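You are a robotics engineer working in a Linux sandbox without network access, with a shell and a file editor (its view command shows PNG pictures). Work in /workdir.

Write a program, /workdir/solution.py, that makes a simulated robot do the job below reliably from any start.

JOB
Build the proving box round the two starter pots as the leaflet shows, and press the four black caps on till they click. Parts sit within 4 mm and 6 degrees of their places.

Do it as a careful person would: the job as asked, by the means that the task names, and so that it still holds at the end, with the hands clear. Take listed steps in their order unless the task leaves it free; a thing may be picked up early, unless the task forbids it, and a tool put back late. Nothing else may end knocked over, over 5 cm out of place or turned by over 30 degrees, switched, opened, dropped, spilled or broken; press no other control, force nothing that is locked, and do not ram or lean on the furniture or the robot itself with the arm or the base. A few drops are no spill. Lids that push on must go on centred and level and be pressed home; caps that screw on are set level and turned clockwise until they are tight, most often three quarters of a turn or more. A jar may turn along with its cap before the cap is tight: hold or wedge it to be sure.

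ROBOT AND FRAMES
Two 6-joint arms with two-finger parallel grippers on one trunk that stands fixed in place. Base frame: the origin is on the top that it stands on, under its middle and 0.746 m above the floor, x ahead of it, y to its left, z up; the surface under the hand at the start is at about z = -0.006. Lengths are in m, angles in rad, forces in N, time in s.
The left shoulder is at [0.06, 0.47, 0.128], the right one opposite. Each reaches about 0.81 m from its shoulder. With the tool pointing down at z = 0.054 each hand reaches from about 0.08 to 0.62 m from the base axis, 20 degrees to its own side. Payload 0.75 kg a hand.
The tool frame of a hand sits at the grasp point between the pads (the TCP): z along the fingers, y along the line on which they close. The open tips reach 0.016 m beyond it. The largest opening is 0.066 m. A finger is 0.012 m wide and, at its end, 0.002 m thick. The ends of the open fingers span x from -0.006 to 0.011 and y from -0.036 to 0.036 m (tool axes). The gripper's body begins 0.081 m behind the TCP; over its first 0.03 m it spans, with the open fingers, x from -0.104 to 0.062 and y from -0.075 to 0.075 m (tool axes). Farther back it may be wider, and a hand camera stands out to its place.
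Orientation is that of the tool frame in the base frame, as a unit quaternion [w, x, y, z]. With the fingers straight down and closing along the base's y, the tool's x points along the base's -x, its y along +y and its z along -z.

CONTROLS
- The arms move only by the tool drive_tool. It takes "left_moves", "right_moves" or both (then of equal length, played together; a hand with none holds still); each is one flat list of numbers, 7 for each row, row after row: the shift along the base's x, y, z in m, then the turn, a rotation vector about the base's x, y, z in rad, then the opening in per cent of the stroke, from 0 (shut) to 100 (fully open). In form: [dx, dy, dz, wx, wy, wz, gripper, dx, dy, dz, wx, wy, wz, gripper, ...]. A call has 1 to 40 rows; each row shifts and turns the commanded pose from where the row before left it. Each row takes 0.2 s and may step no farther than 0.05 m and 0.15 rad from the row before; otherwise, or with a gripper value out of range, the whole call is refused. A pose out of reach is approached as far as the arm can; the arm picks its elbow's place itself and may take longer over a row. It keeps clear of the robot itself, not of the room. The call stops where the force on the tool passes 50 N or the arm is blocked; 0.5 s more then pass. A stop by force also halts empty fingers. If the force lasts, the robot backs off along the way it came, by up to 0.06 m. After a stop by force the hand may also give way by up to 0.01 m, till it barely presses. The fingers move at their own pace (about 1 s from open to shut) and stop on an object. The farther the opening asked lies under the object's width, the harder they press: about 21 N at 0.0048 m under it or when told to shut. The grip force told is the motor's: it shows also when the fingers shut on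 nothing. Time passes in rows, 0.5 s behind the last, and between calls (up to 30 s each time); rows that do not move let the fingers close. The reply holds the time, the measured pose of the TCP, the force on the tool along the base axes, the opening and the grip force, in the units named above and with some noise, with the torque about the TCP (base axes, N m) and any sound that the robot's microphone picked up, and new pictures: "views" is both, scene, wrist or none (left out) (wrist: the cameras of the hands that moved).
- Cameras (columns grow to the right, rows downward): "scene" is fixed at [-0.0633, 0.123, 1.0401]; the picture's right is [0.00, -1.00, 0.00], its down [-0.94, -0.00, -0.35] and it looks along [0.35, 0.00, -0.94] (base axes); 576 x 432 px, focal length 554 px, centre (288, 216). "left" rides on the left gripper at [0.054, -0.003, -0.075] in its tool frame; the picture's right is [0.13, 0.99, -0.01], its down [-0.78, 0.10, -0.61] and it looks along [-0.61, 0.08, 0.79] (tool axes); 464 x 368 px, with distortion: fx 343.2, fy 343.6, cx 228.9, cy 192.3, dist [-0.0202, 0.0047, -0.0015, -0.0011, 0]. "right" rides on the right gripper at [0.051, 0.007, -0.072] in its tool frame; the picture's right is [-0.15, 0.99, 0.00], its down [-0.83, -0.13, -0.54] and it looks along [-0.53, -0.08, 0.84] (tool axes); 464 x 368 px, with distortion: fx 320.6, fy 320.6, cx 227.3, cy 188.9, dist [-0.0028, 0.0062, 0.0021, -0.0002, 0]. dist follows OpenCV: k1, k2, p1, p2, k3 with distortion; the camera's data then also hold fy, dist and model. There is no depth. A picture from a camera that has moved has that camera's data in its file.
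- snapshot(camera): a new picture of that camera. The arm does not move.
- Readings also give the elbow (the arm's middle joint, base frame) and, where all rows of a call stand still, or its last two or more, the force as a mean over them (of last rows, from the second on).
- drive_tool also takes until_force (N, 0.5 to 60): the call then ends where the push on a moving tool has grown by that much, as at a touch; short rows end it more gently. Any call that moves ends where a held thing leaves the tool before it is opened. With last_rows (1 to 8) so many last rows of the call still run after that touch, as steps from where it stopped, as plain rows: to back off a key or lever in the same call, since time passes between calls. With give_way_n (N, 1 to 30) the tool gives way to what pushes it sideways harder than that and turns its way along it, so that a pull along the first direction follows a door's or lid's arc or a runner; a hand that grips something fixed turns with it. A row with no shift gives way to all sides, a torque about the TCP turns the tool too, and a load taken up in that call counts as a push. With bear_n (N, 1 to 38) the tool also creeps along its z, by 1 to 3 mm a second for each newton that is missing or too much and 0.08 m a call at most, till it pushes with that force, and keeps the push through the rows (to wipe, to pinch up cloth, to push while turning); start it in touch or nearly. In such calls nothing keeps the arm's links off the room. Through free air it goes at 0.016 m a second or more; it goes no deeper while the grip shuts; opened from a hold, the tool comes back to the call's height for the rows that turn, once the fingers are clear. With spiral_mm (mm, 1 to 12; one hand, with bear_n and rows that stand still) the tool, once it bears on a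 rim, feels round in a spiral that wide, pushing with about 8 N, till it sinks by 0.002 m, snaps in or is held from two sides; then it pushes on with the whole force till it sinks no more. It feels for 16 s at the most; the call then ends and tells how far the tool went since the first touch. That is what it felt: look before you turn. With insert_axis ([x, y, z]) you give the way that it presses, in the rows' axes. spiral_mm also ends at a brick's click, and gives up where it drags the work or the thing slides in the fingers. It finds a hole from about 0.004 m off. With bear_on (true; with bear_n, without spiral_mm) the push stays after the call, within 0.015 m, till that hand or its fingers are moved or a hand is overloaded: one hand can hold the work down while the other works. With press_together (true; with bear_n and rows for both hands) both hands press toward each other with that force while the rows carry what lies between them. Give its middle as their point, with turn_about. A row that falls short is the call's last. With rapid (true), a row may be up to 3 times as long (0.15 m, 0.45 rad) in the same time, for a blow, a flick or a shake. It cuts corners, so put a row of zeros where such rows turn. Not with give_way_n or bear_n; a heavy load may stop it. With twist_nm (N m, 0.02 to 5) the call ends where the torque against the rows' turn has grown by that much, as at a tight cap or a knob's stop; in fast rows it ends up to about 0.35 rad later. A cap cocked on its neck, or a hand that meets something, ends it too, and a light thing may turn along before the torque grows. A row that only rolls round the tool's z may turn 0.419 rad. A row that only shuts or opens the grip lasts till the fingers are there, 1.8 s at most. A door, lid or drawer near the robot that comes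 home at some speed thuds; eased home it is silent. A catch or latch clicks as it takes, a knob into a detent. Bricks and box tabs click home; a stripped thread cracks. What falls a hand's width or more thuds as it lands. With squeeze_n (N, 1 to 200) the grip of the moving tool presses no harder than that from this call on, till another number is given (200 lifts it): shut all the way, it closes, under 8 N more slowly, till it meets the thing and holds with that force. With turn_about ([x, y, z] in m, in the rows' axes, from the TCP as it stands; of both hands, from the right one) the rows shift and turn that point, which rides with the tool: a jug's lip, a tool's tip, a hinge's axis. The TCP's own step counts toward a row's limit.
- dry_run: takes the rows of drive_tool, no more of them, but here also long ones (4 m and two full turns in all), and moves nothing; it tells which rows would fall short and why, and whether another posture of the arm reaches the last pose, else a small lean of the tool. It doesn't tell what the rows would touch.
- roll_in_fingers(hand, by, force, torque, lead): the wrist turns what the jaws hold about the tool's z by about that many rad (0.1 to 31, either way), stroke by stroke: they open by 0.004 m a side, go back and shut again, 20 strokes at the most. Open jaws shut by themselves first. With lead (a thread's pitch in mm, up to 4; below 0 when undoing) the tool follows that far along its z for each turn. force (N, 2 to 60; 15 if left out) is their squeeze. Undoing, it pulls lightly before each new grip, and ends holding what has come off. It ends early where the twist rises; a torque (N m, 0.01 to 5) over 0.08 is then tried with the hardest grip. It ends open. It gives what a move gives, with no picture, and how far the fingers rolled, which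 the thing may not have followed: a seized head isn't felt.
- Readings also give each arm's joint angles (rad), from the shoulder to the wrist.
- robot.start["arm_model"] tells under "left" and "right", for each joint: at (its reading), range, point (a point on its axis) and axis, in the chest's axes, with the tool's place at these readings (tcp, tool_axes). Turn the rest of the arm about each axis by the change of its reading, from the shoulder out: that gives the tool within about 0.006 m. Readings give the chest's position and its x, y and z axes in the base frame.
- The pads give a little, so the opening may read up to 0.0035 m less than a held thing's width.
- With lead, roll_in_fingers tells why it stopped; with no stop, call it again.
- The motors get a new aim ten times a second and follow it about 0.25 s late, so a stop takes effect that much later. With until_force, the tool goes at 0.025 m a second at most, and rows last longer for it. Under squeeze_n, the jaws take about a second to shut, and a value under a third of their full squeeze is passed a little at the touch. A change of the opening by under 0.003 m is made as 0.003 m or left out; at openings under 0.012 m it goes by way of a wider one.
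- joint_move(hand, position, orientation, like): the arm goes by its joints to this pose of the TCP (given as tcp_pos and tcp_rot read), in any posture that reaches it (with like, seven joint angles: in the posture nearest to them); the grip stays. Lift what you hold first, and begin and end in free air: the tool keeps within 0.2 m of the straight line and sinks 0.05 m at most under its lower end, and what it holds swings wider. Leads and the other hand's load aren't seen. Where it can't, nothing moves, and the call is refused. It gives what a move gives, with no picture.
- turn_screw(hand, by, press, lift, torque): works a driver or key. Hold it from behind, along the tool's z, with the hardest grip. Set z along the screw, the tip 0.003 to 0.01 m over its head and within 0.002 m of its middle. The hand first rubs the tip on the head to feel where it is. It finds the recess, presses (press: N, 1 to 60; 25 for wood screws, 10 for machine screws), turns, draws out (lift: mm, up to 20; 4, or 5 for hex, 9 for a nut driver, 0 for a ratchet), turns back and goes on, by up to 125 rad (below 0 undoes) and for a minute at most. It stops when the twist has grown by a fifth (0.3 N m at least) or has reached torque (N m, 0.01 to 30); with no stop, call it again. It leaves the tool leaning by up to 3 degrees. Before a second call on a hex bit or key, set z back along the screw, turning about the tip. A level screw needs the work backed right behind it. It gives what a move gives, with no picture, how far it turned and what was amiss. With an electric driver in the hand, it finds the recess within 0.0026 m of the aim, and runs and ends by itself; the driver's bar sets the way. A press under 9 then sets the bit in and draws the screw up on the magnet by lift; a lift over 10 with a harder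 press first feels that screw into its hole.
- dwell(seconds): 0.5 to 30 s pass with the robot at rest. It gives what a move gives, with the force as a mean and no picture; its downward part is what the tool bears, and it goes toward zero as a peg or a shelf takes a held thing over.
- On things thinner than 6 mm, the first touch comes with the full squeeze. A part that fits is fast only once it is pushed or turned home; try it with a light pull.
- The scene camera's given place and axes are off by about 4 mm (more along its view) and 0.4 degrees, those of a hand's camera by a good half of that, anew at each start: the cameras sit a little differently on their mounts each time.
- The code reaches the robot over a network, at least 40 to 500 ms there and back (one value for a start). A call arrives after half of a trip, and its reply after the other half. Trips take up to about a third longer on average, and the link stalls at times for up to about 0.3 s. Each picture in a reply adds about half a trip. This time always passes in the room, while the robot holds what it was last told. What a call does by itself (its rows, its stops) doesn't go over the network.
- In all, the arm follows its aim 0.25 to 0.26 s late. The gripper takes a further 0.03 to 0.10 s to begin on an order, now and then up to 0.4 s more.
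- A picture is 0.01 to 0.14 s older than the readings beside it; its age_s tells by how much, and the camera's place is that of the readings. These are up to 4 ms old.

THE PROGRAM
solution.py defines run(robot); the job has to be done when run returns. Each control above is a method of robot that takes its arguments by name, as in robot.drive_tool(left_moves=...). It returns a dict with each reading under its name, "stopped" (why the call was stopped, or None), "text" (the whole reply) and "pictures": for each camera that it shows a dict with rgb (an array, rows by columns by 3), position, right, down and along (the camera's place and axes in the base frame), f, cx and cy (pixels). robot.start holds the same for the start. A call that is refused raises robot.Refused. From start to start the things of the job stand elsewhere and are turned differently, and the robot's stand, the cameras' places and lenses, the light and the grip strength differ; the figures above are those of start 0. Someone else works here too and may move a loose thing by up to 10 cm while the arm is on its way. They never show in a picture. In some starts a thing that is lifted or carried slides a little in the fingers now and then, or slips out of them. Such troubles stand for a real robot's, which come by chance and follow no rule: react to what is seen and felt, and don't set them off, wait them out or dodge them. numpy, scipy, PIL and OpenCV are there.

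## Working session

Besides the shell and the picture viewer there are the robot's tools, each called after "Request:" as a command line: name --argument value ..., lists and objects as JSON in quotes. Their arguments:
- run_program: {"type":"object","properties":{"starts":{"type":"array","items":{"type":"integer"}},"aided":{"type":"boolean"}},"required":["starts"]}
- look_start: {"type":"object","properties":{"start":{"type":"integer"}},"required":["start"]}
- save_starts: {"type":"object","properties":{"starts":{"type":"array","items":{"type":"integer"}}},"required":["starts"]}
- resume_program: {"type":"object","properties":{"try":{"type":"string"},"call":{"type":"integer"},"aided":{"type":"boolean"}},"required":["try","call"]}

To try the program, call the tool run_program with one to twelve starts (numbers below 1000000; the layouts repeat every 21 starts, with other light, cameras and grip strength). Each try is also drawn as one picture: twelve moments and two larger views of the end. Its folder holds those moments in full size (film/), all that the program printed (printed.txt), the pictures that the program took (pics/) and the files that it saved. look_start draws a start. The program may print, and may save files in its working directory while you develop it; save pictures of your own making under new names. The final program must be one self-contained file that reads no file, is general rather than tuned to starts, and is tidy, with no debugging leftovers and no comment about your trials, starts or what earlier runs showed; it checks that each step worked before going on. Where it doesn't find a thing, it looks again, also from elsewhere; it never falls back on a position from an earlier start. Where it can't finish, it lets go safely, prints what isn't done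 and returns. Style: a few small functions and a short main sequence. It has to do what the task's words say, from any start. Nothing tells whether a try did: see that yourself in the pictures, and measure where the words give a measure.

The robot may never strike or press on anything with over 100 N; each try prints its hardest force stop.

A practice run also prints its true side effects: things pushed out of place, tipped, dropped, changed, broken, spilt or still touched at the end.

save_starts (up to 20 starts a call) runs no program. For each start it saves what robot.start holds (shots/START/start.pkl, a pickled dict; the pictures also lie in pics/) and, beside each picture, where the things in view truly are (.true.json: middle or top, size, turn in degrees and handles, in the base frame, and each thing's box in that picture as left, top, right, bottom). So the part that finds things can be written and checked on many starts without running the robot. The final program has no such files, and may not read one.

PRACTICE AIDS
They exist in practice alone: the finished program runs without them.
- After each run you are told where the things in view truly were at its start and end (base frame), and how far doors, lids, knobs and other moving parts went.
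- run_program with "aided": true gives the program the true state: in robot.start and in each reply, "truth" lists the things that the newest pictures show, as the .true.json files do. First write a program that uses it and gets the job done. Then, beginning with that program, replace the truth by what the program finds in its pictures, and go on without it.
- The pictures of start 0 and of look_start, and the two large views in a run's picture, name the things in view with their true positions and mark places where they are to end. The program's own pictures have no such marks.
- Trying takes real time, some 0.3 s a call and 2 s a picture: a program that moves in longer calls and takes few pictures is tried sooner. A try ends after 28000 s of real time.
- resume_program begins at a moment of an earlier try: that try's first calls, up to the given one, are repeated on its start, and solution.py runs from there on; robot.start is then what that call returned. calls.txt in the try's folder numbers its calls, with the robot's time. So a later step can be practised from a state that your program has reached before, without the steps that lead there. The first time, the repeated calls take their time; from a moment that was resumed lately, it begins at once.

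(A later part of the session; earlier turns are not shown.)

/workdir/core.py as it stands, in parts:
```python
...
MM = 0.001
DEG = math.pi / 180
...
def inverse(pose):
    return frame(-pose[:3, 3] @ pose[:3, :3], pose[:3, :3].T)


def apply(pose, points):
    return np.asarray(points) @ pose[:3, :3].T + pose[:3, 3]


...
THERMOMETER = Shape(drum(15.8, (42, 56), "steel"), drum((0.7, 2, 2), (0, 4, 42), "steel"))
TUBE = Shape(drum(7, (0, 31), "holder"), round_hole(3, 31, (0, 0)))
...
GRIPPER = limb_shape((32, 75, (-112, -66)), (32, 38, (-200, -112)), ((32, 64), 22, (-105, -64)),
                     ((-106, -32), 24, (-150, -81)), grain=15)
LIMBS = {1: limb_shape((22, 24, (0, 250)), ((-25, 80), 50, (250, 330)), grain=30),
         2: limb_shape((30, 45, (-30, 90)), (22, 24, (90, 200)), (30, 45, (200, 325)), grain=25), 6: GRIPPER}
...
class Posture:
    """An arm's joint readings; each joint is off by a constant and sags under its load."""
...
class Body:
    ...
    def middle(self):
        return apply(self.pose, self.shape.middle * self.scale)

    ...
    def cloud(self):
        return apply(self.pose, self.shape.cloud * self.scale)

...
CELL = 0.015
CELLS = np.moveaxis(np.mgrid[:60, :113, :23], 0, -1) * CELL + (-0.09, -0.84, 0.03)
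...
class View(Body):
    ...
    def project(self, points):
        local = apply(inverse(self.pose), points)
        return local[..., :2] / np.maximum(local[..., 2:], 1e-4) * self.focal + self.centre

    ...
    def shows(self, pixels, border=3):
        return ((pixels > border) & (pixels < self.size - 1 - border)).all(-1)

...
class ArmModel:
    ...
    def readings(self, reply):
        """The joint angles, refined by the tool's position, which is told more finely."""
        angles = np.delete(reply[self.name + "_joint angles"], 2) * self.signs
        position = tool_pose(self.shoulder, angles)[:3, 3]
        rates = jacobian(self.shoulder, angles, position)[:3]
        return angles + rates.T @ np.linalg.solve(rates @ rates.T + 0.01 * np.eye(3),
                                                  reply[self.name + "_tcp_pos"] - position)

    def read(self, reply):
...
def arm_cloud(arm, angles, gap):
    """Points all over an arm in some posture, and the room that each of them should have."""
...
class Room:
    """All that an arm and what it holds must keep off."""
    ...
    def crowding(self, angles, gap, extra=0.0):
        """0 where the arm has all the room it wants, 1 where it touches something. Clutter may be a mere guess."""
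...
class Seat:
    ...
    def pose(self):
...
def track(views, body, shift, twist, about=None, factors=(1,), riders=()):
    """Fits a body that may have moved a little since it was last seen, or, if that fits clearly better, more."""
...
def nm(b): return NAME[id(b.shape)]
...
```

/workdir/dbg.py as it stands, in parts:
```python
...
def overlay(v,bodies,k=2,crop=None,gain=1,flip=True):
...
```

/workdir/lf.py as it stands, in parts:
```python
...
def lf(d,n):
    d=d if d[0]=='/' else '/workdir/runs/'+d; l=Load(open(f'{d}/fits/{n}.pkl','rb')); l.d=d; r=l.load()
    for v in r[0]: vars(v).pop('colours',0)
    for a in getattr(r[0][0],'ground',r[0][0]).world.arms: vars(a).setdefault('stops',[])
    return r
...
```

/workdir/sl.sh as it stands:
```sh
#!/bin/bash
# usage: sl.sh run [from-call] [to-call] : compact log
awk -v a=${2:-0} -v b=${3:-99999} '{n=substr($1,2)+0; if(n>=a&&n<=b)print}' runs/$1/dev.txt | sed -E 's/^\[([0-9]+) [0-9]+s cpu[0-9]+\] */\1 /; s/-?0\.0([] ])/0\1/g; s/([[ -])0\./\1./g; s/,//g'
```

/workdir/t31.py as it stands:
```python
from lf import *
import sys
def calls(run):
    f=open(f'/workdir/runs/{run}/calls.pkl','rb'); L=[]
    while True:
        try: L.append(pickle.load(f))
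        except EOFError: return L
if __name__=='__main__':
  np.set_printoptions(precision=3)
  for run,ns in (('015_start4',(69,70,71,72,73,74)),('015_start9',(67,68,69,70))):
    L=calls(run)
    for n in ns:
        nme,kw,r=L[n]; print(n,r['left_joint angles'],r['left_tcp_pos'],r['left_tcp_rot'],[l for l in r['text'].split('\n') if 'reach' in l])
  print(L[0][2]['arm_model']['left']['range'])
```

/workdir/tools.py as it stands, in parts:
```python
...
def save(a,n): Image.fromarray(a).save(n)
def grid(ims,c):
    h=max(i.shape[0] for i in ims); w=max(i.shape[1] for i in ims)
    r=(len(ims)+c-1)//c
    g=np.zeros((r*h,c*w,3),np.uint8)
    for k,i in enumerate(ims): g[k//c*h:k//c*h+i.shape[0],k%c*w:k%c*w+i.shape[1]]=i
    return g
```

View /tmp/o.png

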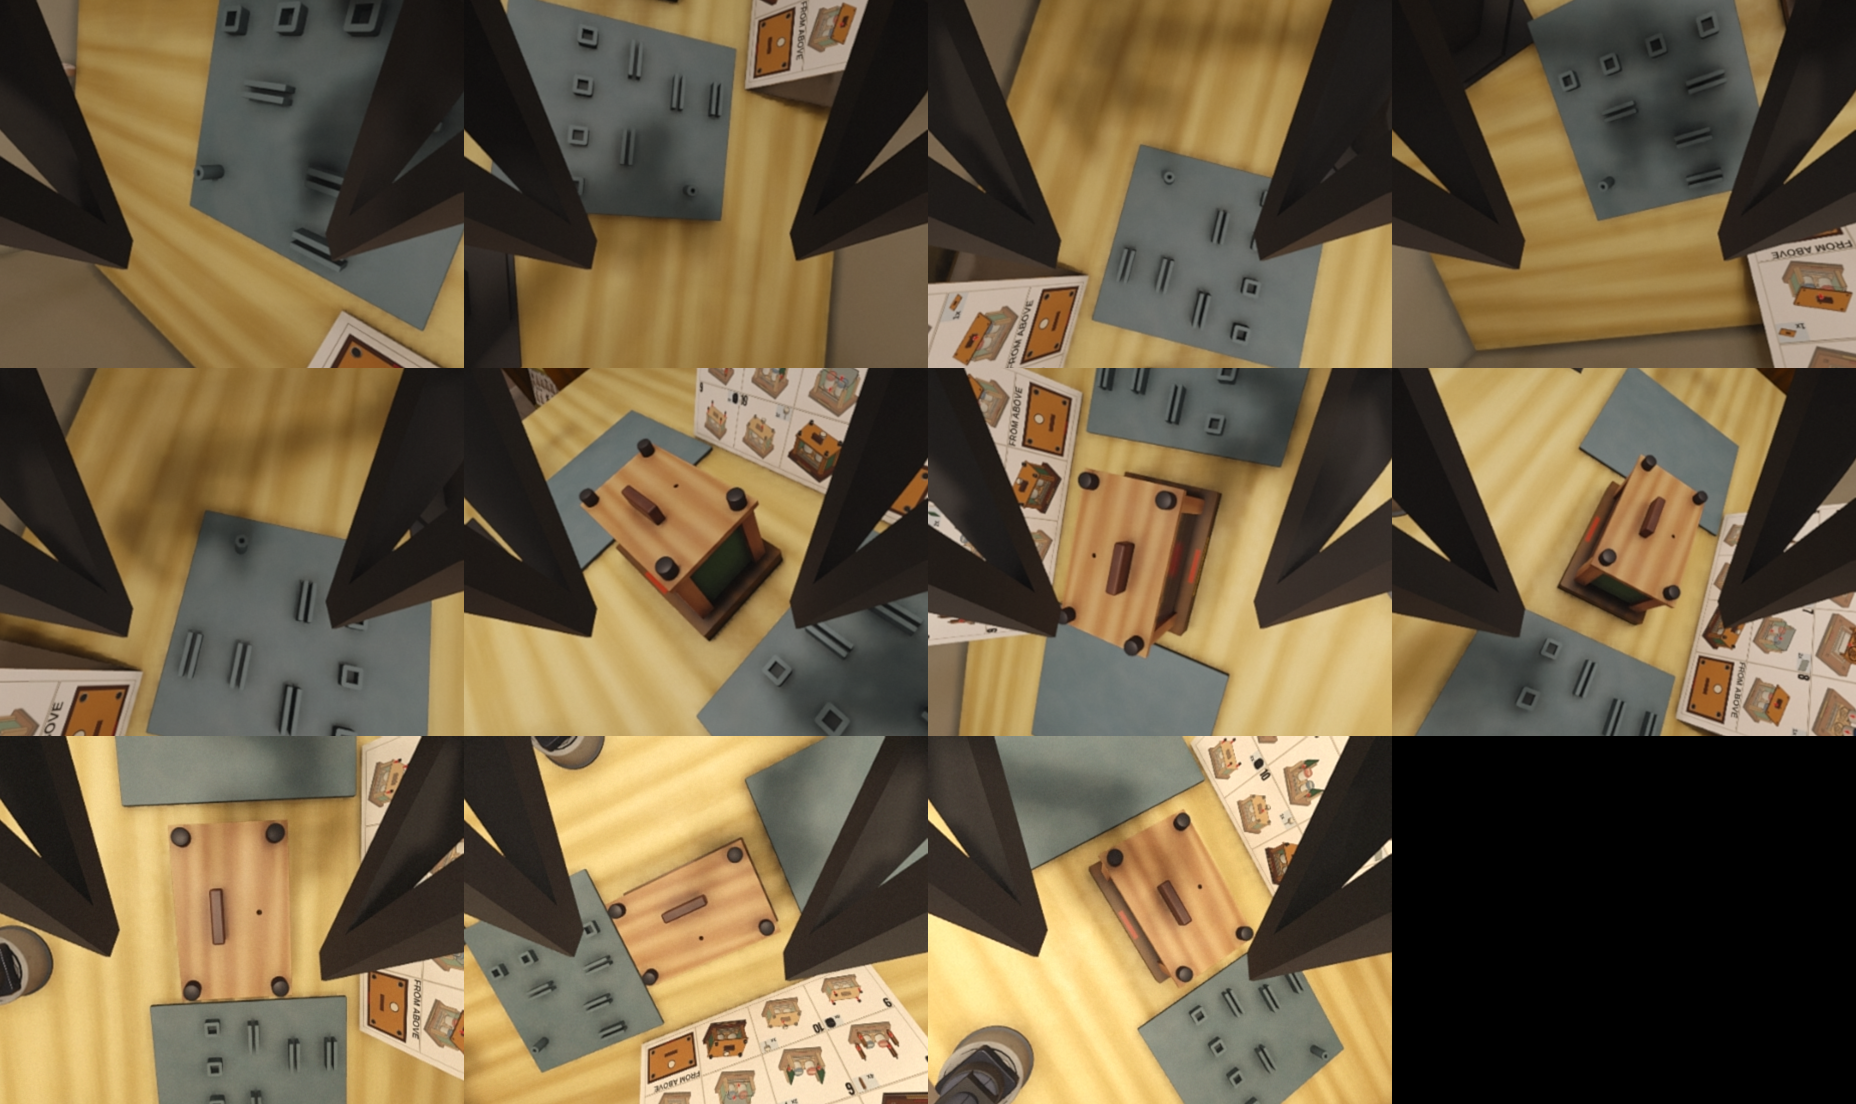

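```bash
cd /workdir && cat > t39.py <<'E'
from t31 import *
ims=[]
for n in (213,214):
    V,B,a,kw=lf('017_start19',n); core.track(V,B,*a,**kw)
    ims+= [overlay(V[0],[],3,(B.middle,300),1.3), overlay(V[0],[B]+[b for b in B.world.bodies if b.shape is TUBE],3,(B.middle,300),1.3)]
    print([ (nm(b),b.pose[:3,3]/MM) for b in B.world.bodies if b.shape in (TUBE,THERMOMETER)], B.pose[:3,2], B.middle/MM)
    print(apply(inverse(V[0].arm.hand.pose),B.middle)/MM)
save(grid(ims,4)[::1],'/tmp/o.png')
E
python3 t39.py; grep -E "TUBE|THERM" runs/017_start19/dev.txt | head -4; grep -h -A9 "PLAN thermometer" runs/017_start*/dev.txt | grep -E "PLAN|settle|picked|fit" | cut -c1-130
```

```text
[('THERMOMETER', array([ 456.48, -368.82,   22.55])), ('TUBE', array([ 396.66, -361.52,    7.97]))] [-0.84  0.54 -0.03] [ 417.2  -343.65   21.17]
[ 4.09  0.83 59.44]
[('THERMOMETER', array([ 449.02, -372.43,   52.76])), ('TUBE', array([ 396.66, -361.52,    7.96]))] [-0.84  0.54 -0.01] [ 409.66 -347.34   52.29]
[ 2.01 -0.26 16.41]
[67 236s cpu32] FOUND THERMOMETER  [69, 30, 28, 15] [417.6 -343.4 20.4]t92
[67 236s cpu34] FOUND TUBE  [53, 35] [397.5 -361.2 22.4]t3
[778 2016s cpu132]   fit#213 THERMOMETER r ok 73/36/2+ [-0.4 -0.1 0.0] [0.4 0.6 -0.1]
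[787 2031s cpu132]   fit#214 THERMOMETER r ok 61/39/3+ 66/42/2 65/42/1 [2.5 0.6 0.9] [0.4 0.1 0.4]
[841 2085s cpu578] PLAN thermometer left 1.12 lean 38 [318.7 465.4 22.5]
[843 2098s cpu579]   fit#218 THERMOMETER l ok 73/27/1+ [0.0 -0.3 0.2] [0.0 -0.1 -0.1]
[844 2100s cpu579]   settle [1.2 0.7 -0.7] -> [1.2 0.7 -0.7] 0
[845 2103s cpu579]   settle [0.3 -0.2 -0.4] -> [0.3 -0.2 -0.4] 0
[846 2104s cpu579]   picked gap 29.2 of 30.8
[848 2108s cpu579]   fit#219 THERMOMETER l ok 82/20/1+ [-0.3 -0.3 0.5] [-0.6 0.3 -0.2]
[853 2131s cpu580]   fit#220 BASE* lr ok 67/231/2+ 67/231/2 [0.0 0.0 -0.0] [-0.0 -0.0 -0.0]
[853 2131s cpu580]   fit#221 THERMOMETER lr ok 61/42/2+ 63/42/2 62/41/2 [-1.4 0.5 0.8] [0.5 1.7 -0.0]
[850 1950s cpu146] PLAN thermometer right 1.99 lean 38 [555.8 -481.2 17.7]
[854 1976s cpu148]   fit#237 THERMOMETER r ok 70/16/1+ [0.4 -0.0 -0.0] [0.0 0.1 -0.1]
[855 1978s cpu148]   settle [-0.6 -0.1 0.4] -> [-0.6 -0.1 0.4] 0
[860 1984s cpu148]   settle [2.6 3.3 4.7] -> [2.3 1.1 4.6] 4
[861 1986s cpu148]   picked gap 29.7 of 31.2
[863 1989s cpu148]   fit#238 THERMOMETER r ok 40/25/2 62/23/2+ 64/24/1 [1.3 1.4 2.2] [0.8 0.9 -0.1]
[868 2011s cpu150]   fit#239 BASE* rl ok 71/187/2+ 71/187/2 [-0.0 0.0 -0.0] [0.0 0.0 0.0]
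[868 2011s cpu151]   fit#240 THERMOMETER rl ok 53/61/3+ 54/60/2 54/61/2 [0.6 0.5 -0.4] [-0.0 -1.0 -0.0]
[745 1760s cpu120] PLAN thermometer right 2.82 lean 60 [383.7 -234.5 28.4]
[749 1779s cpu122]   fit#205 THERMOMETER r ok 74/38/2+ [0.2 -0.5 -0.0] [-0.5 -0.6 0.7]
[750 1781s cpu122]   settle [2.2 -1.3 -0.8] -> [2.2 -1.3 -0.8] 0
[751 1783s cpu122]   settle [0.7 -0.6 -0.9] -> [0.7 -0.6 -0.9] 0
[752 1784s cpu122]   picked gap 30.8 of 32.5
[754 1787s cpu122]   fit#206 THERMOMETER r ok 67/32/1+ 67/32/1 68/32/0 [1.0 0.3 0.2] [-0.0 -0.1 -0.3]
[759 1816s cpu124]   fit#207 BASE* rl ok 81/129/3+ [0.1 0.3 0.0] [0.0 -0.0 0.0]
[759 1816s cpu124]   fit#208 THERMOMETER rl ok 56/67/2+ 56/67/1 56/67/1 [0.2 -0.3 -0.3] [-0.2 -0.2 -0.3]
[697 1648s cpu129] PLAN thermometer right 2.92 lean 53 [444.2 -271.4 21.0]
[701 1671s cpu131]   fit#197 THERMOMETER r ok 77/32/1+ [0.2 -0.3 0.4] [0.0 -0.2 -0.4]
[702 1673s cpu131]   settle [-0.8 -0.9 -1.0] -> [-0.8 -0.9 -1.0] 0
[707 1679s cpu131]   settle [3.4 0.7 5.1] -> [4.0 1.3 4.9] 4
[708 1680s cpu131]   picked gap 29.0 of 30.7
[710 1683s cpu131]   fit#198 THERMOMETER r ok 45/28/2+ 79/28/2+ [3.2 -1.3 4.9] [1.0 -2.4 -0.7]
[715 1702s cpu133]   fit#199 BASE* rl ok 81/182/2+ [0.0 -0.1 -0.0] [-0.0 -0.0 -0.1]
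[715 1702s cpu133]   fit#200 THERMOMETER rl ok 58/60/3+ 58/60/3 59/60/3 [1.6 0.6 0.0] [1.0 -1.8 -0.3]
[774 1994s cpu131] PLAN thermometer right 2.89 lean 60 [456.9 -368.7 22.5]
[778 2016s cpu132]   fit#213 THERMOMETER r ok 73/36/2+ [-0.4 -0.1 0.0] [0.4 0.6 -0.1]
[779 2018s cpu132]   settle [0.3 1.5 -0.6] -> [0.3 1.5 -0.6] 0
[784 2026s cpu132]   settle [3.1 3.1 8.2] -> [3.0 3.1 7.6] 4
[785 2027s cpu132]   picked gap 28.5 of 30.5
[787 2031s cpu132]   fit#214 THERMOMETER r ok 61/39/3+ 66/42/2 65/42/1 [2.5 0.6 0.9] [0.4 0.1 0.4]
[1065 3066s cpu173] PLAN thermometer right 2.10 lean 45 [295.6 -783.1 12.6]
[1067 3094s cpu177] PLAN thermometer right 2.11 lean 45 [295.6 -783.1 12.6]
[1068 3099s cpu180] PLAN thermometer right 2.11 lean 45 [295.6 -783.1 12.6]
[806 1896s cpu139] PLAN thermometer right 2.62 lean 60 [516.7 -272.4 18.1]
[810 1915s cpu140]   fit#267 THERMOMETER r ok 35/30/3 74/32/2+ [-0.0 -3.9 1.3] [-1.3 -0.6 0.1]
[811 1917s cpu140]   settle [0.3 -0.9 -0.3] -> [0.3 -0.9 -0.3] 0
[812 1919s cpu140]   settle [-0.3 0.9 0.6] -> [-0.3 0.9 0.6] 0
[813 1920s cpu140]   picked gap 31.3 of 33.1
[815 1923s cpu140]   fit#268 THERMOMETER r ok 75/30/2+ [-0.4 1.5 2.0] [0.1 -0.0 0.2]
[820 1942s cpu143]   fit#269 BASE* rl ok 79/225/7+ [-0.4 0.0 -0.1] [-0.0 0.0 0.0]
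[820 1942s cpu143]   fit#270 THERMOMETER rl ok 56/60/5+ 59/60/5 60/60/4 [1.6 -0.4 -0.0] [-0.7 -1.6 -0.5]
[651 1793s cpu138] PLAN thermometer right 2.53 lean 53 [406.3 -248.0 18.9]
[655 1815s cpu139]   fit#203 THERMOMETER r ok 65/37/1+ 66/37/1 [-0.2 0.1 0.1] [-0.5 -0.2 -0.3]
[656 1817s cpu139]   settle [0.5 -0.1 -1.2] -> [0.5 -0.1 -1.2] 0
[661 1825s cpu139]   settle [-0.2 1.0 4.4] -> [-0.0 -0.1 4.4] 4
[662 1826s cpu139]   picked gap 30.1 of 31.8
[664 1829s cpu139]   fit#204 THERMOMETER r ok 58/43/2+ 56/44/2 51/44/1 [0.9 -1.2 -0.5] [0.9 0.9 2.3]
[669 1849s cpu141]   fit#205 BASE* rl ok 73/169/3+ [0.1 0.0 0.0] [0.0 -0.0 -0.0]
[669 1849s cpu141]   fit#206 THERMOMETER rl ok 50/64/3+ 53/64/2 53/64/1 [-0.7 -2.1 0.5] [-0.4 0.5 0.7]
[744 1719s cpu127] PLAN thermometer right 1.93 lean 45 [438.2 -373.4 26.1]
[748 1747s cpu129]   fit#198 THERMOMETER r ok 61/41/2+ 62/40/1 [0.3 0.6 0.1] [0.4 0.1 -0.1]
[749 1749s cpu129]   settle [0.5 -0.8 1.6] -> [0.5 -0.8 1.6] 0
[750 1751s cpu129]   settle [0.4 -0.6 -0.6] -> [0.4 -0.6 -0.6] 0
[751 1752s cpu129]   picked gap 28.8 of 30.4
[753 1755s cpu129]   fit#199 THERMOMETER r ok 67/46/1+ 67/46/1 67/46/0 [-0.6 -0.6 0.1] [-0.1 -0.3 0.7]
[887 1935s cpu152] PLAN thermometer right 1.33 lean 53 [645.9 -517.2 3.1]
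[889 1948s cpu152]   fit#240 THERMOMETER r ok 73/34/2+ [0.2 0.6 0.9] [-1.5 -0.9 0.5]
[890 1950s cpu152]   settle [0.3 0.6 -1.0] -> [0.3 0.6 -1.0] 0
[891 1952s cpu152]   settle [-0.7 -0.1 -0.5] -> [-0.7 -0.1 -0.5] 0
[892 1954s cpu152]   picked gap 28.2 of 29.9
[894 1957s cpu152]   fit#241 THERMOMETER r ok 73/29/1+ [0.3 0.3 1.3] [0.5 -2.0 0.2]
[899 1978s cpu155]   fit#242 BASE* rl ok 82/193/2+ [0.0 -0.0 -0.0] [0.0 0.0 -0.1]
[899 1978s cpu155]   fit#243 THERMOMETER rl ok 50/62/3+ 53/62/3 53/62/3 [0.6 0.1 0.4] [0.6 -0.6 0.1]
[711 1724s cpu124] PLAN thermometer left 1.92 lean 45 [446.5 -183.2 22.6]
[715 1745s cpu126]   fit#229 THERMOMETER l ok 70/28/2+ [-0.1 -0.3 0.0] [-0.3 0.3 0.4]
[716 1747s cpu126]   settle [0.6 -0.0 0.9] -> [0.6 -0.0 0.9] 0
[717 1749s cpu126]   settle [-0.2 0.4 0.1] -> [-0.2 0.4 0.1] 0
[718 1750s cpu126]   picked gap 30.7 of 32.6
[720 1753s cpu126]   fit#230 THERMOMETER l ok 73/24/1+ [0.2 -1.2 -1.0] [0.5 0.1 -0.4]
[725 1776s cpu128]   fit#231 BASE* lr ok 86/156/2+ [-0.0 0.1 -0.0] [-0.0 0.0 -0.0]
[725 1776s cpu128]   fit#232 THERMOMETER lr ok 69/49/4+ 67/52/2 67/52/1 [0.2 0.2 1.7] [0.0 -0.0 -0.4]
```

View /tmp/o.png

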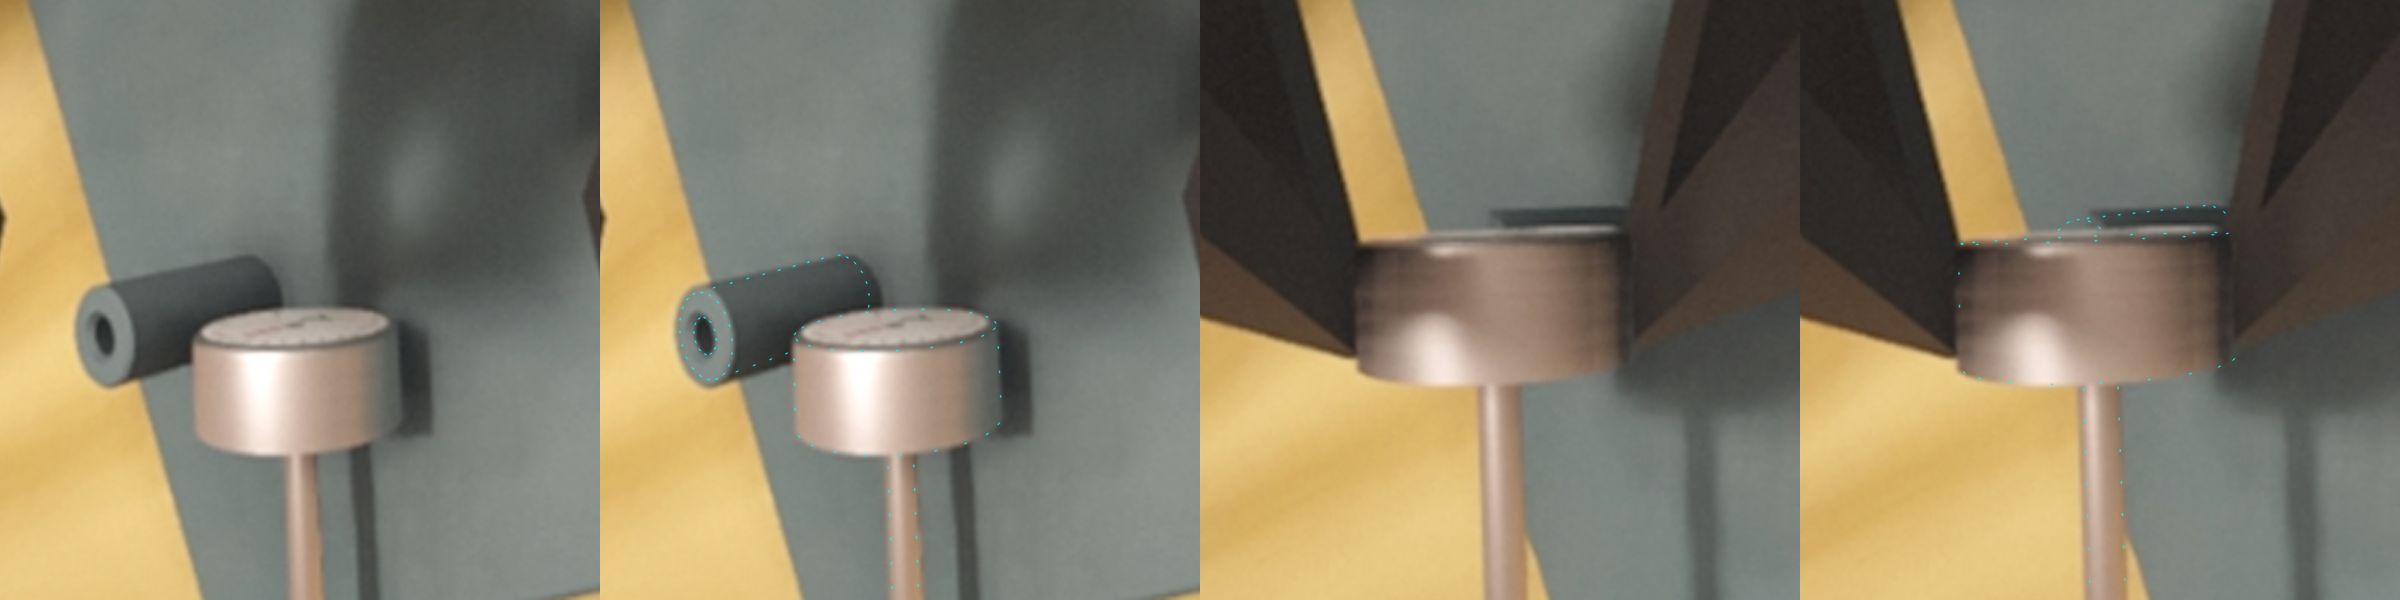

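```bash
cd /workdir; cat > t39.py <<'E'
from t31 import *
np.set_printoptions(precision=0)
for run,fitn,call in (('017_start19',213,784),('017_start12',237,860),('017_start15',197,707),('017_start5',203,661),('017_start6',198,750),('017_start14',205,751),('017_start4',267,812),('017_start8',240,891),('017_start9',229,717)):
    L=calls(run)
    V,B,a,kw=lf(run,fitn); core.track(V,B,*a,**kw)
    arm=V[0].arm; w=arm.world; arm.read(L[call][2]); T=arm.hand.pose; z0=w.table.pose[2,3]
    print(run,'tilt %.0f'%(math.acos(-T[2,2])/DEG),'x_z %.2f y_z %.2f'%(T[2,0],T[2,1]),'dial h',((B.middle[2]-z0)/MM).round(1),'q',np.round(arm.posture.angles,2).tolist(),'F',L[call][2][arm.name+'_ft_force'],'T',L[call][2][arm.name+'_torque'])
    for b in arm.limbs:
        if b.shape in (LIMBS[1],LIMBS[2]): continue
        for k,p in enumerate(b.shape.pieces):
            c=apply(b.pose,p.corners); i=c[:,2].argmin(); print('   ',nm(b),k,'%.0f'%((c[i,2]-z0)/MM),c[i,:2]/MM,end=';')
    print()
    for t in w.bodies:
        if t.shape is TUBE:
            pts,_=arm_cloud(arm,arm.posture.angles,arm.gap); d,i=cKDTree(t.cloud()).query(pts); print('    tube',(d.min()/MM).round(1),apply(inverse(T),pts[d.argmin()])/MM,'tube top in tool',apply(inverse(T)@t.pose,(0,0,.031*w.scale))/MM)
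E
python3 t39.py
```

```text
017_start19 tilt 54 x_z 0.40 y_z 0.70 dial h 25.8 q [0.74, 0.58, 1.69, -0.74, 1.53, -1.74] F [4.3, 7.8, 19.7] T [0.02, 0.01, -0.08]
    L6 0 12 [ 408. -230.];    L6 1 65 [ 387. -215.];    L6 2 74 [ 444. -272.];    L6 3 27 [ 319. -236.];    F-1 0 11 [ 425. -331.];    F-1 1 20 [ 406. -236.];    F1 0 43 [ 406. -357.];    F1 1 83 [ 413. -327.];
    tube 2.9 [-2. 22. 17.] tube top in tool [-8. 27. 20.]
017_start12 tilt 61 x_z -0.72 y_z -0.50 dial h 24.1 q [0.45, 0.54, 1.9, -1.32, 1.11, 1.73] F [0.7, 1.6, 10.1] T [0.21, -0.06, 0.06]
    L6 0 7 [ 501. -344.];    L6 1 48 [ 460. -335.];    L6 2 10 [ 452. -381.];    L6 3 86 [ 512. -369.];    F-1 0 33 [ 506. -472.];    F-1 1 54 [ 474. -443.];    F1 0 9 [ 531. -440.];    F1 1 6 [ 509. -365.];
    tube 6.9 [ 13.  27. -17.] tube top in tool [  5.   6. -22.]
017_start15 tilt 48 x_z -0.56 y_z 0.50 dial h 24.3 q [0.25, 0.11, 2.46, 1.89, 0.49, -1.66] F [1.8, 0.8, 10.4] T [-0.32, -0.11, -0.05]
    L6 0 26 [ 365. -390.];    L6 1 75 [ 332. -387.];    L6 2 33 [ 323. -345.];    L6 3 97 [ 396. -360.];    F-1 0 10 [ 408. -302.];    F-1 1 20 [ 375. -371.];    F1 0 33 [ 394. -263.];    F1 1 64 [ 363. -284.];
    tube 11.8 [12. 30. -2.] tube top in tool [29. 29. -4.]
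017_start5 tilt 48 x_z 0.54 y_z -0.52 dial h 25.8 q [0.94, 0.79, 1.26, -0.67, 1.64, -0.07] F [-6.9, -7.0, 12.0] T [0.11, 0.11, 0.0]
    L6 0 23 [ 354. -107.];    L6 1 73 [373. -82.];    L6 2 84 [ 367. -162.];    L6 3 19 [429. -56.];    F-1 0 35 [ 442. -205.];    F-1 1 79 [ 442. -129.];    F1 0 10 [ 402. -196.];    F1 1 29 [ 361. -110.];
    tube 4.1 [ -4. -24.  11.] tube top in tool [ -6. -34.  13.]
017_start6 tilt 45 x_z 0.71 y_z 0.01 dial h 26.3 q [-0.23, 0.51, 1.74, 0.72, 1.36, 0.79] F [-0.3, -0.9, 2.6] T [-0.04, 0.09, 0.02]
    L6 0 54 [ 392. -513.];    L6 1 86 [ 435. -537.];    L6 2 98 [ 434. -457.];    L6 3 12 [ 456. -564.];    F-1 0 17 [ 425. -425.];    F-1 1 55 [ 402. -510.];    F1 0 17 [ 472. -414.];    F1 1 56 [ 497. -489.];
    tube 24.7 [10. 27. 11.] tube top in tool [33. 49. 19.]
017_start14 tilt 32 x_z -0.53 y_z 0.01 dial h 27.2 q [0.5, 0.81, 1.05, 0.17, 1.81, -2.8] F [12.2, 6.3, -2.8] T [-0.05, 0.07, -0.02]
    L6 0 74 [ 485. -143.];    L6 1 114 [ 515. -175.];    L6 2 56 [ 519. -192.];    L6 3 122 [ 447. -200.];    F-1 0 17 [ 429. -203.];    F-1 1 53 [ 456. -169.];    F1 0 18 [ 437. -252.];    F1 1 54 [ 470. -255.];
    tube 21.9 [-2. 25. 17.] tube top in tool [-36.  28.  15.]
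017_start4 tilt 35 x_z -0.51 y_z -0.26 dial h 25.6 q [0.74, 0.69, 1.32, -0.58, 1.4, 1.64] F [0.2, 0.4, 2.9] T [0.0, 0.13, -0.03]
    L6 0 53 [ 494. -132.];    L6 1 101 [ 458. -133.];    L6 2 49 [ 436. -153.];    L6 3 112 [ 500. -191.];    F-1 0 24 [ 460. -256.];    F-1 1 61 [ 439. -232.];    F1 0 11 [ 495. -222.];    F1 1 38 [ 499. -173.];
    tube 1.9 [ 13.  28. -17.] tube top in tool [ 14.  19. -22.]
017_start8 tilt 39 x_z -0.63 y_z 0.00 dial h 12.8 q [-0.3, 0.57, 1.66, 0.91, 0.61, -1.48] F [-7.1, 1.4, 2.2] T [0.1, 0.09, 0.06]
    L6 0 53 [ 577. -639.];    L6 1 89 [ 534. -620.];    L6 2 31 [ 531. -603.];    L6 3 105 [ 588. -575.];    F-1 0 4 [ 615. -560.];    F-1 1 35 [ 598. -603.];    F1 0 4 [ 593. -519.];    F1 1 35 [ 558. -529.];
    tube 59.2 [ 20.  75. -66.] tube top in tool [ 14. 128. -29.]
017_start9 tilt 47 x_z -0.73 y_z -0.01 dial h 27.1 q [-0.96, 0.94, 0.94, -0.47, 0.51, 0.63] F [-7.5, 9.5, 1.7] T [-0.05, -0.1, -0.02]
    L6 0 57 [479. -39.];    L6 1 89 [433. -18.];    L6 2 33 [422. -36.];    L6 3 115 [441. -86.];    F-1 0 19 [ 408. -143.];    F-1 1 45 [ 388. -107.];    F1 0 19 [ 455. -128.];    F1 1 45 [471. -81.];
    tube 34.0 [-2. 24. 17.] tube top in tool [-41.  14.  34.]
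```

```bash
cd /workdir; cat > t39.py <<'E'
from t31 import *
run='017_start6'
L=calls(run)
V,B,a,kw=lf(run,198); arm=V[0].arm; arm.read(L[750][2]); T=arm.hand.pose
import glob
n=sorted(glob.glob(f'runs/{run}/fits/views*'),key=lambda s:int(s.split('views')[1][:-4]))[-1].split('/')[-1][:-4]
W,S=lf(run,n)
p=np.array([.456,-.564,0.0])
W=[v for v in W if v.shows(v.project(p[None]),60)[0] and apply(inverse(v.pose),p)[2]>0][:6]
ims=[]
for v in W:
    im=v.rgb.astype(np.uint8).copy()
    for c in apply(T,GRIPPER.pieces[3].corners):
        if c[2]<0.03: cv2.circle(im,tuple(v.project(c).astype(int)),3,(255,0,0),-1)
    ims.append(im)
save(grid(ims,3),'/tmp/o.png')
E
python3 t39.py
```

```text
Traceback (most recent call last):
  File "/workdir/t39.py", line 16, in <module>
    save(grid(ims,3),'/tmp/o.png')
         ~~~~^^^^^^^
  File "/workdir/tools.py", line 7, in grid
    h=max(i.shape[0] for i in ims); w=max(i.shape[1] for i in ims)
ValueError: max() iterable argument is empty
```

View /tmp/o.png

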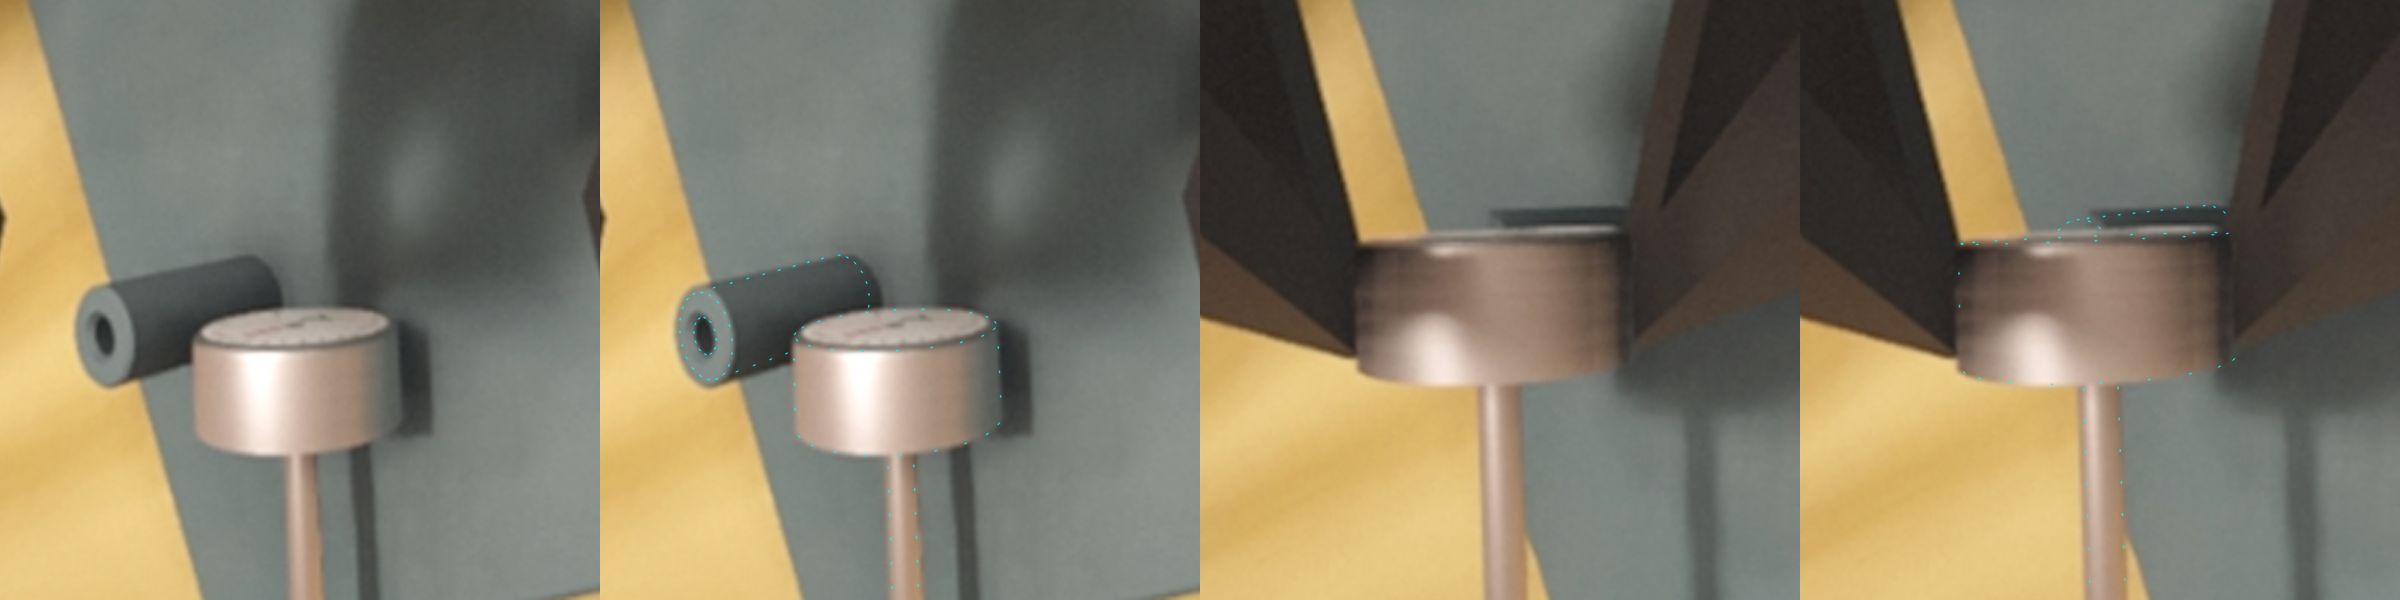

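```bash
cd /workdir && sed -i 's/\[:-4\]))\[-1\]/[:-4]))[1]/; s/>0\]\[:6\]/>0][:3]/' t39.py && python3 t39.py; ./sl.sh 017_start6 745 756 | cut -c1-200; cat src/d_vision.py | head -90
```

```text
748 fit#198 THERMOMETER r ok 61/41/2+ 62/40/1 [.3 .6 .1] [.4 .1 -.1]
748 colour .55
749 TEXT the right wrist leant on something up to 8 N
749 settle [.5 -.8 1.6] -> [.5 -.8 1.6] 0
750 TEXT the right wrist leant on something up to 5 N
750 settle [.4 -.6 -.6] -> [.4 -.6 -.6] 0
751 picked gap 28.8 of 30.4
753 fit#199 THERMOMETER r ok 67/46/1+ 67/46/1 67/46/0 [-.6 -.6 .1] [-.1 -.3 .7]
755 watch True [-242 -30 313] doubt .72


# ---------------------------------------------------------------- pictures

OPPONENTS = np.array([[1 / 3, 1 / 3, 1 / 3], [1, -1, 0], [0, 1, -1]], np.float32)
PEAKS = 6


def camera_pose(picture):
    left, _, right = np.linalg.svd(np.c_[picture["right"], picture["down"], picture["along"]])
    return frame(picture["position"], left @ right)


class View(Body):
    """A picture of a hand's camera without its lens distortion, and where it was taken."""

    def __init__(self, arm, slack, picture):
        super().__init__(arm.world, [arm.posture, slack, arm.mount])
        self.focal = np.array([picture["f"], picture.get("fy", picture["f"])])
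        self.centre = np.array([picture["cx"], picture["cy"]]) - 0.5
        self.size = np.array(picture["rgb"].shape[1::-1])
        lens = np.r_[np.c_[np.diag(self.focal), self.centre], [EZ]]
        maps = cv2.initUndistortRectifyMap(lens, np.array(picture.get("dist", np.zeros(5)), float), None, lens,
                                           self.size.tolist(), cv2.CV_32FC1)
        self.rgb = cv2.remap(picture["rgb"], *maps, cv2.INTER_CUBIC, borderMode=cv2.BORDER_REPLICATE)
        self.arm, self.fingers = arm, arm.fingers_at(arm.posture, slack)
        self.robot = self.fingers + [body for other in arm.world.arms if other is not arm for body in other.limbs]
        smooth = colours_of(self.rgb)[::3]
        self.grain = np.median(abs(smooth[:, 2:] - smooth[:, :-2]), axis=(0, 1)) * 0.75 + 0.001

    def colours(self):
        """The picture in log opponent colours, with the black fingers as the standard."""
        colours = colours_of(self.rgb)
        return colours + np.float32((-1.6, 0.03, -0.02) - np.median(colours[self.covered(self.fingers)][::9], axis=0))

    def covered(self, bodies, border=1):
        """The pixels that these bodies take up."""
        mask, toward = np.zeros(self.rgb.shape[:2], np.uint8), inverse(self.pose)[2]
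        for body in bodies:
            for item in body.shape.pieces:
                corners = apply(body.pose, item.corners * body.scale)
                if (corners @ toward[:3] + toward[3]).min() > 5 * MM:
                    cv2.fillConvexPoly(mask, cv2.convexHull(np.rint(self.project(corners)).astype(np.int32)), 1)
        return cv2.dilate(mask, np.ones((border, border), np.uint8)) > 0

    def project(self, points):
        local = apply(inverse(self.pose), points)
        return local[..., :2] / np.maximum(local[..., 2:], 1e-4) * self.focal + self.centre

    def rays(self, pixels):
        return unit(np.c_[(pixels - self.centre) / self.focal, np.ones(len(pixels))]) @ self.pose[:3, :3].T

    def shows(self, pixels, border=3):
        return ((pixels > border) & (pixels < self.size - 1 - border)).all(-1)

    def sample(self, pixels):
        grid = pixels.reshape(len(pixels), -1, 2).astype(np.float32)
        values = cv2.remap(np.float32(self.rgb), grid, None, cv2.INTER_LINEAR, borderMode=cv2.BORDER_REPLICATE)
        return values.reshape(*pixels.shape[:-1], 3)

    def scenery(self, body=None):
        """All that can hide something in this view; body comes first."""
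        others = [other for other in self.world.bodies + self.robot if other is not body and other.shape is not PANE]
        return [item.frozen() for item in ([body] if body else []) + others]


def colours_of(rgb):
    return np.log(cv2.GaussianBlur(np.float32(rgb), (0, 0), 1.1) + 10) @ OPPONENTS.T


def shaded(material, normal):
    """The colour of a material on a face that looks this way."""
    return COLOURS[material] + 0.45 * (np.maximum(normal[..., 2:], 0) - 1) * EX


def subset(record, chosen):
    return SimpleNamespace(**{name: values[chosen] for name, values in vars(record).items()})


def joined(records):
    return SimpleNamespace(**{name: np.concatenate([vars(item)[name] for item in records])
                              for name in vars(records[0])})


# ---------------------------------------------------------------- fitting edges

def facing_edges(view, body):
    """The points on the body's outline and creases that lie in the picture."""
    shape, pose = body.shape, body.pose
```

View /tmp/o.png

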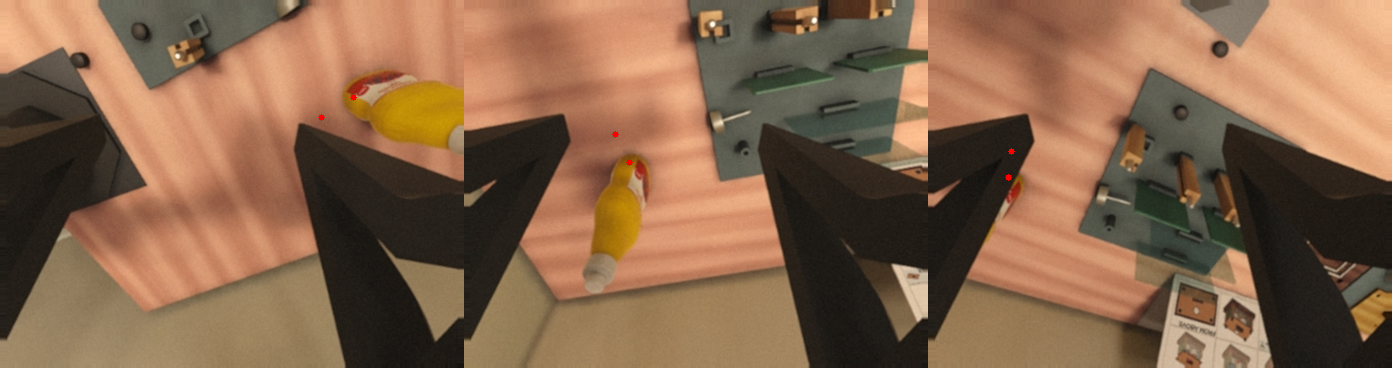

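```bash
cd /workdir; cat > t40.py <<'E'
from t31 import *
import glob,re
run='017_start6'
L=calls(run)
V,B,a,kw=lf(run,198); arm=V[0].arm; arm.read(L[750][2])
print('crowding',Room(arm,B).crowding(arm.posture.angles,.045))
# intrusion of every reached posture in all runs
for d in sorted(glob.glob('runs/017_start*')):
    run=d[5:]; L=calls(run); S,_=lf(run,'end'); w=S[0].ground.world; out=[]
    for n in range(70,len(L)):
        for arm in w.arms:
            if arm.name+'_moves' in L[n][1] and len(L[n][1][arm.name+'_moves'])>21:
                arm.posture=Posture(arm.shoulder,arm.errors,arm.readings(L[n][2]))
                p,wd=arm_cloud(arm,arm.posture.angles,L[n][2][arm.name+'_finger_gap'])
                oc=map_coordinates(w.room,(p-CELLS[0,0,0]).T/CELL,order=1,mode='nearest'); it=np.maximum(1-oc/wd,0).sum()
                if it>1.5: out.append('%d%s:%.0f/%d@%s'%(n,arm.name[0],it,(oc<0).sum(),','.join('%.0f'%x for x in p[(oc/wd).argmin()]*100)))
    print(run,len(out),*out[:14])
E
python3 t40.py
```

```text
crowding 0.6979352662031955
017_start11 49 241r:15/4@47,3,25 246r:16/4@47,3,19 271r:15/4@46,3,18 274r:15/4@46,3,17 277r:7/2@46,3,23 284l:5/0@9,36,26 286l:4/0@9,36,27 289l:12/1@47,21,22 293l:13/1@47,21,21 321l:15/1@47,21,19 324l:14/2@47,21,19 327l:13/0@47,10,22 335l:4/0@11,36,26 338l:4/0@10,36,26
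017_start12 52 75l:7/1@9,35,26 79l:8/2@9,35,26 85l:8/2@9,35,25 89l:3/0@8,36,27 102l:7/1@9,35,26 106l:7/2@9,35,26 124l:7/2@9,35,26 128l:3/0@8,36,27 162l:4/0@8,36,27 166l:5/0@8,36,26 171l:5/0@9,36,26 175l:2/0@9,37,27 182r:4/1@8,-34,27 184r:3/0@8,-35,28
017_start14 66 72l:7/1@34,61,18 74l:4/0@34,61,16 75l:2/0@31,63,24 263r:3/0@45,1,22 268r:4/0@46,1,22 273r:5/2@46,1,20 276r:4/2@46,1,19 286l:3/0@9,36,27 287l:6/0@9,36,26 289l:5/0@9,36,26 292l:7/0@48,14,23 296l:6/0@49,15,23 323l:7/0@48,14,21 326l:7/0@48,14,20
017_start15 65 206l:2/0@8,37,27 241r:14/6@44,-2,21 245r:14/6@44,-1,20 248r:15/6@44,-1,18 251r:14/6@44,-2,17 254r:9/5@44,-2,24 258r:42/19@12,-32,25 260r:32/16@-0,-60,34 261r:18/8@1,-60,38 263r:25/13@1,-60,34 299l:9/2@8,35,26 301l:11/2@8,35,26 302l:17/6@9,34,25 304l:17/6@9,34,25
017_start19 42 306r:2/0@9,-36,24 310r:2/0@9,-35,24 326r:2/0@9,-35,24 346r:2/0@9,-35,24 349r:2/0@9,-35,24 364r:23/14@46,4,19 368r:30/17@47,4,18 375r:30/17@47,4,17 378r:28/17@46,4,16 381r:23/13@46,4,22 426l:14/5@11,34,24 428l:17/6@11,34,24 429l:23/11@10,34,25 431l:23/11@10,34,25
017_start4 70 130l:2/0@19,33,14 132l:3/0@19,33,18 175l:3/0@9,36,27 177l:2/0@9,37,27 250r:2/0@10,-35,28 254r:2/0@10,-35,28 260r:3/0@10,-35,27 263r:2/0@10,-35,28 278l:54/25@47,26,19 282l:56/27@47,26,19 305l:75/37@47,26,17 308l:77/40@47,26,16 311l:89/46@47,25,22 315l:5/0@9,36,26
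017_start5 75 122l:2/0@20,35,21 123l:9/1@20,35,18 125l:7/1@19,35,22 142l:2/0@47,20,25 172l:2/0@9,37,27 228r:3/1@10,-35,27 232r:3/1@10,-35,27 238r:3/1@10,-34,27 241r:3/1@10,-34,27 248l:19/5@9,35,26 250l:22/5@11,25,27 251l:23/5@11,25,27 253l:21/5@9,35,26 255l:3/0@47,28,25
017_start6 42 193l:2/0@10,36,27 198l:2/0@10,36,26 294r:2/0@10,-35,28 297r:2/0@10,-35,28 311r:13/1@13,-34,26 315r:15/2@13,-34,25 321r:18/3@13,-34,25 324r:17/2@13,-34,25 327r:9/0@13,-35,27 387r:23/9@7,-34,23 391r:22/8@7,-34,23 401r:23/8@7,-34,23 404r:19/8@7,-34,23 405r:19/6@7,-34,23
017_start8 50 70l:3/0@4,8,13 75l:3/0@9,36,22 79l:3/0@9,35,21 98l:3/0@9,35,21 102l:2/0@9,36,22 115l:3/0@9,36,22 119l:3/0@9,36,22 123l:3/0@9,36,22 127l:2/0@9,36,26 154r:2/0@8,-35,28 156r:5/1@8,-34,27 157r:9/2@9,-33,26 159r:9/2@9,-33,26 464r:3/1@46,-11,27
017_start9 32 265l:2/0@9,37,27 266l:6/0@9,36,26 268l:5/0@9,36,26 305r:11/1@10,-34,26 309r:11/1@10,-34,26 316r:12/2@10,-33,26 319r:11/1@10,-34,26 322r:3/0@9,-35,28 375l:5/0@10,36,26 377l:8/1@12,34,28 378l:13/5@11,34,24 380l:13/5@11,34,24 405l:4/0@13,35,28 407l:5/2@13,34,27
```

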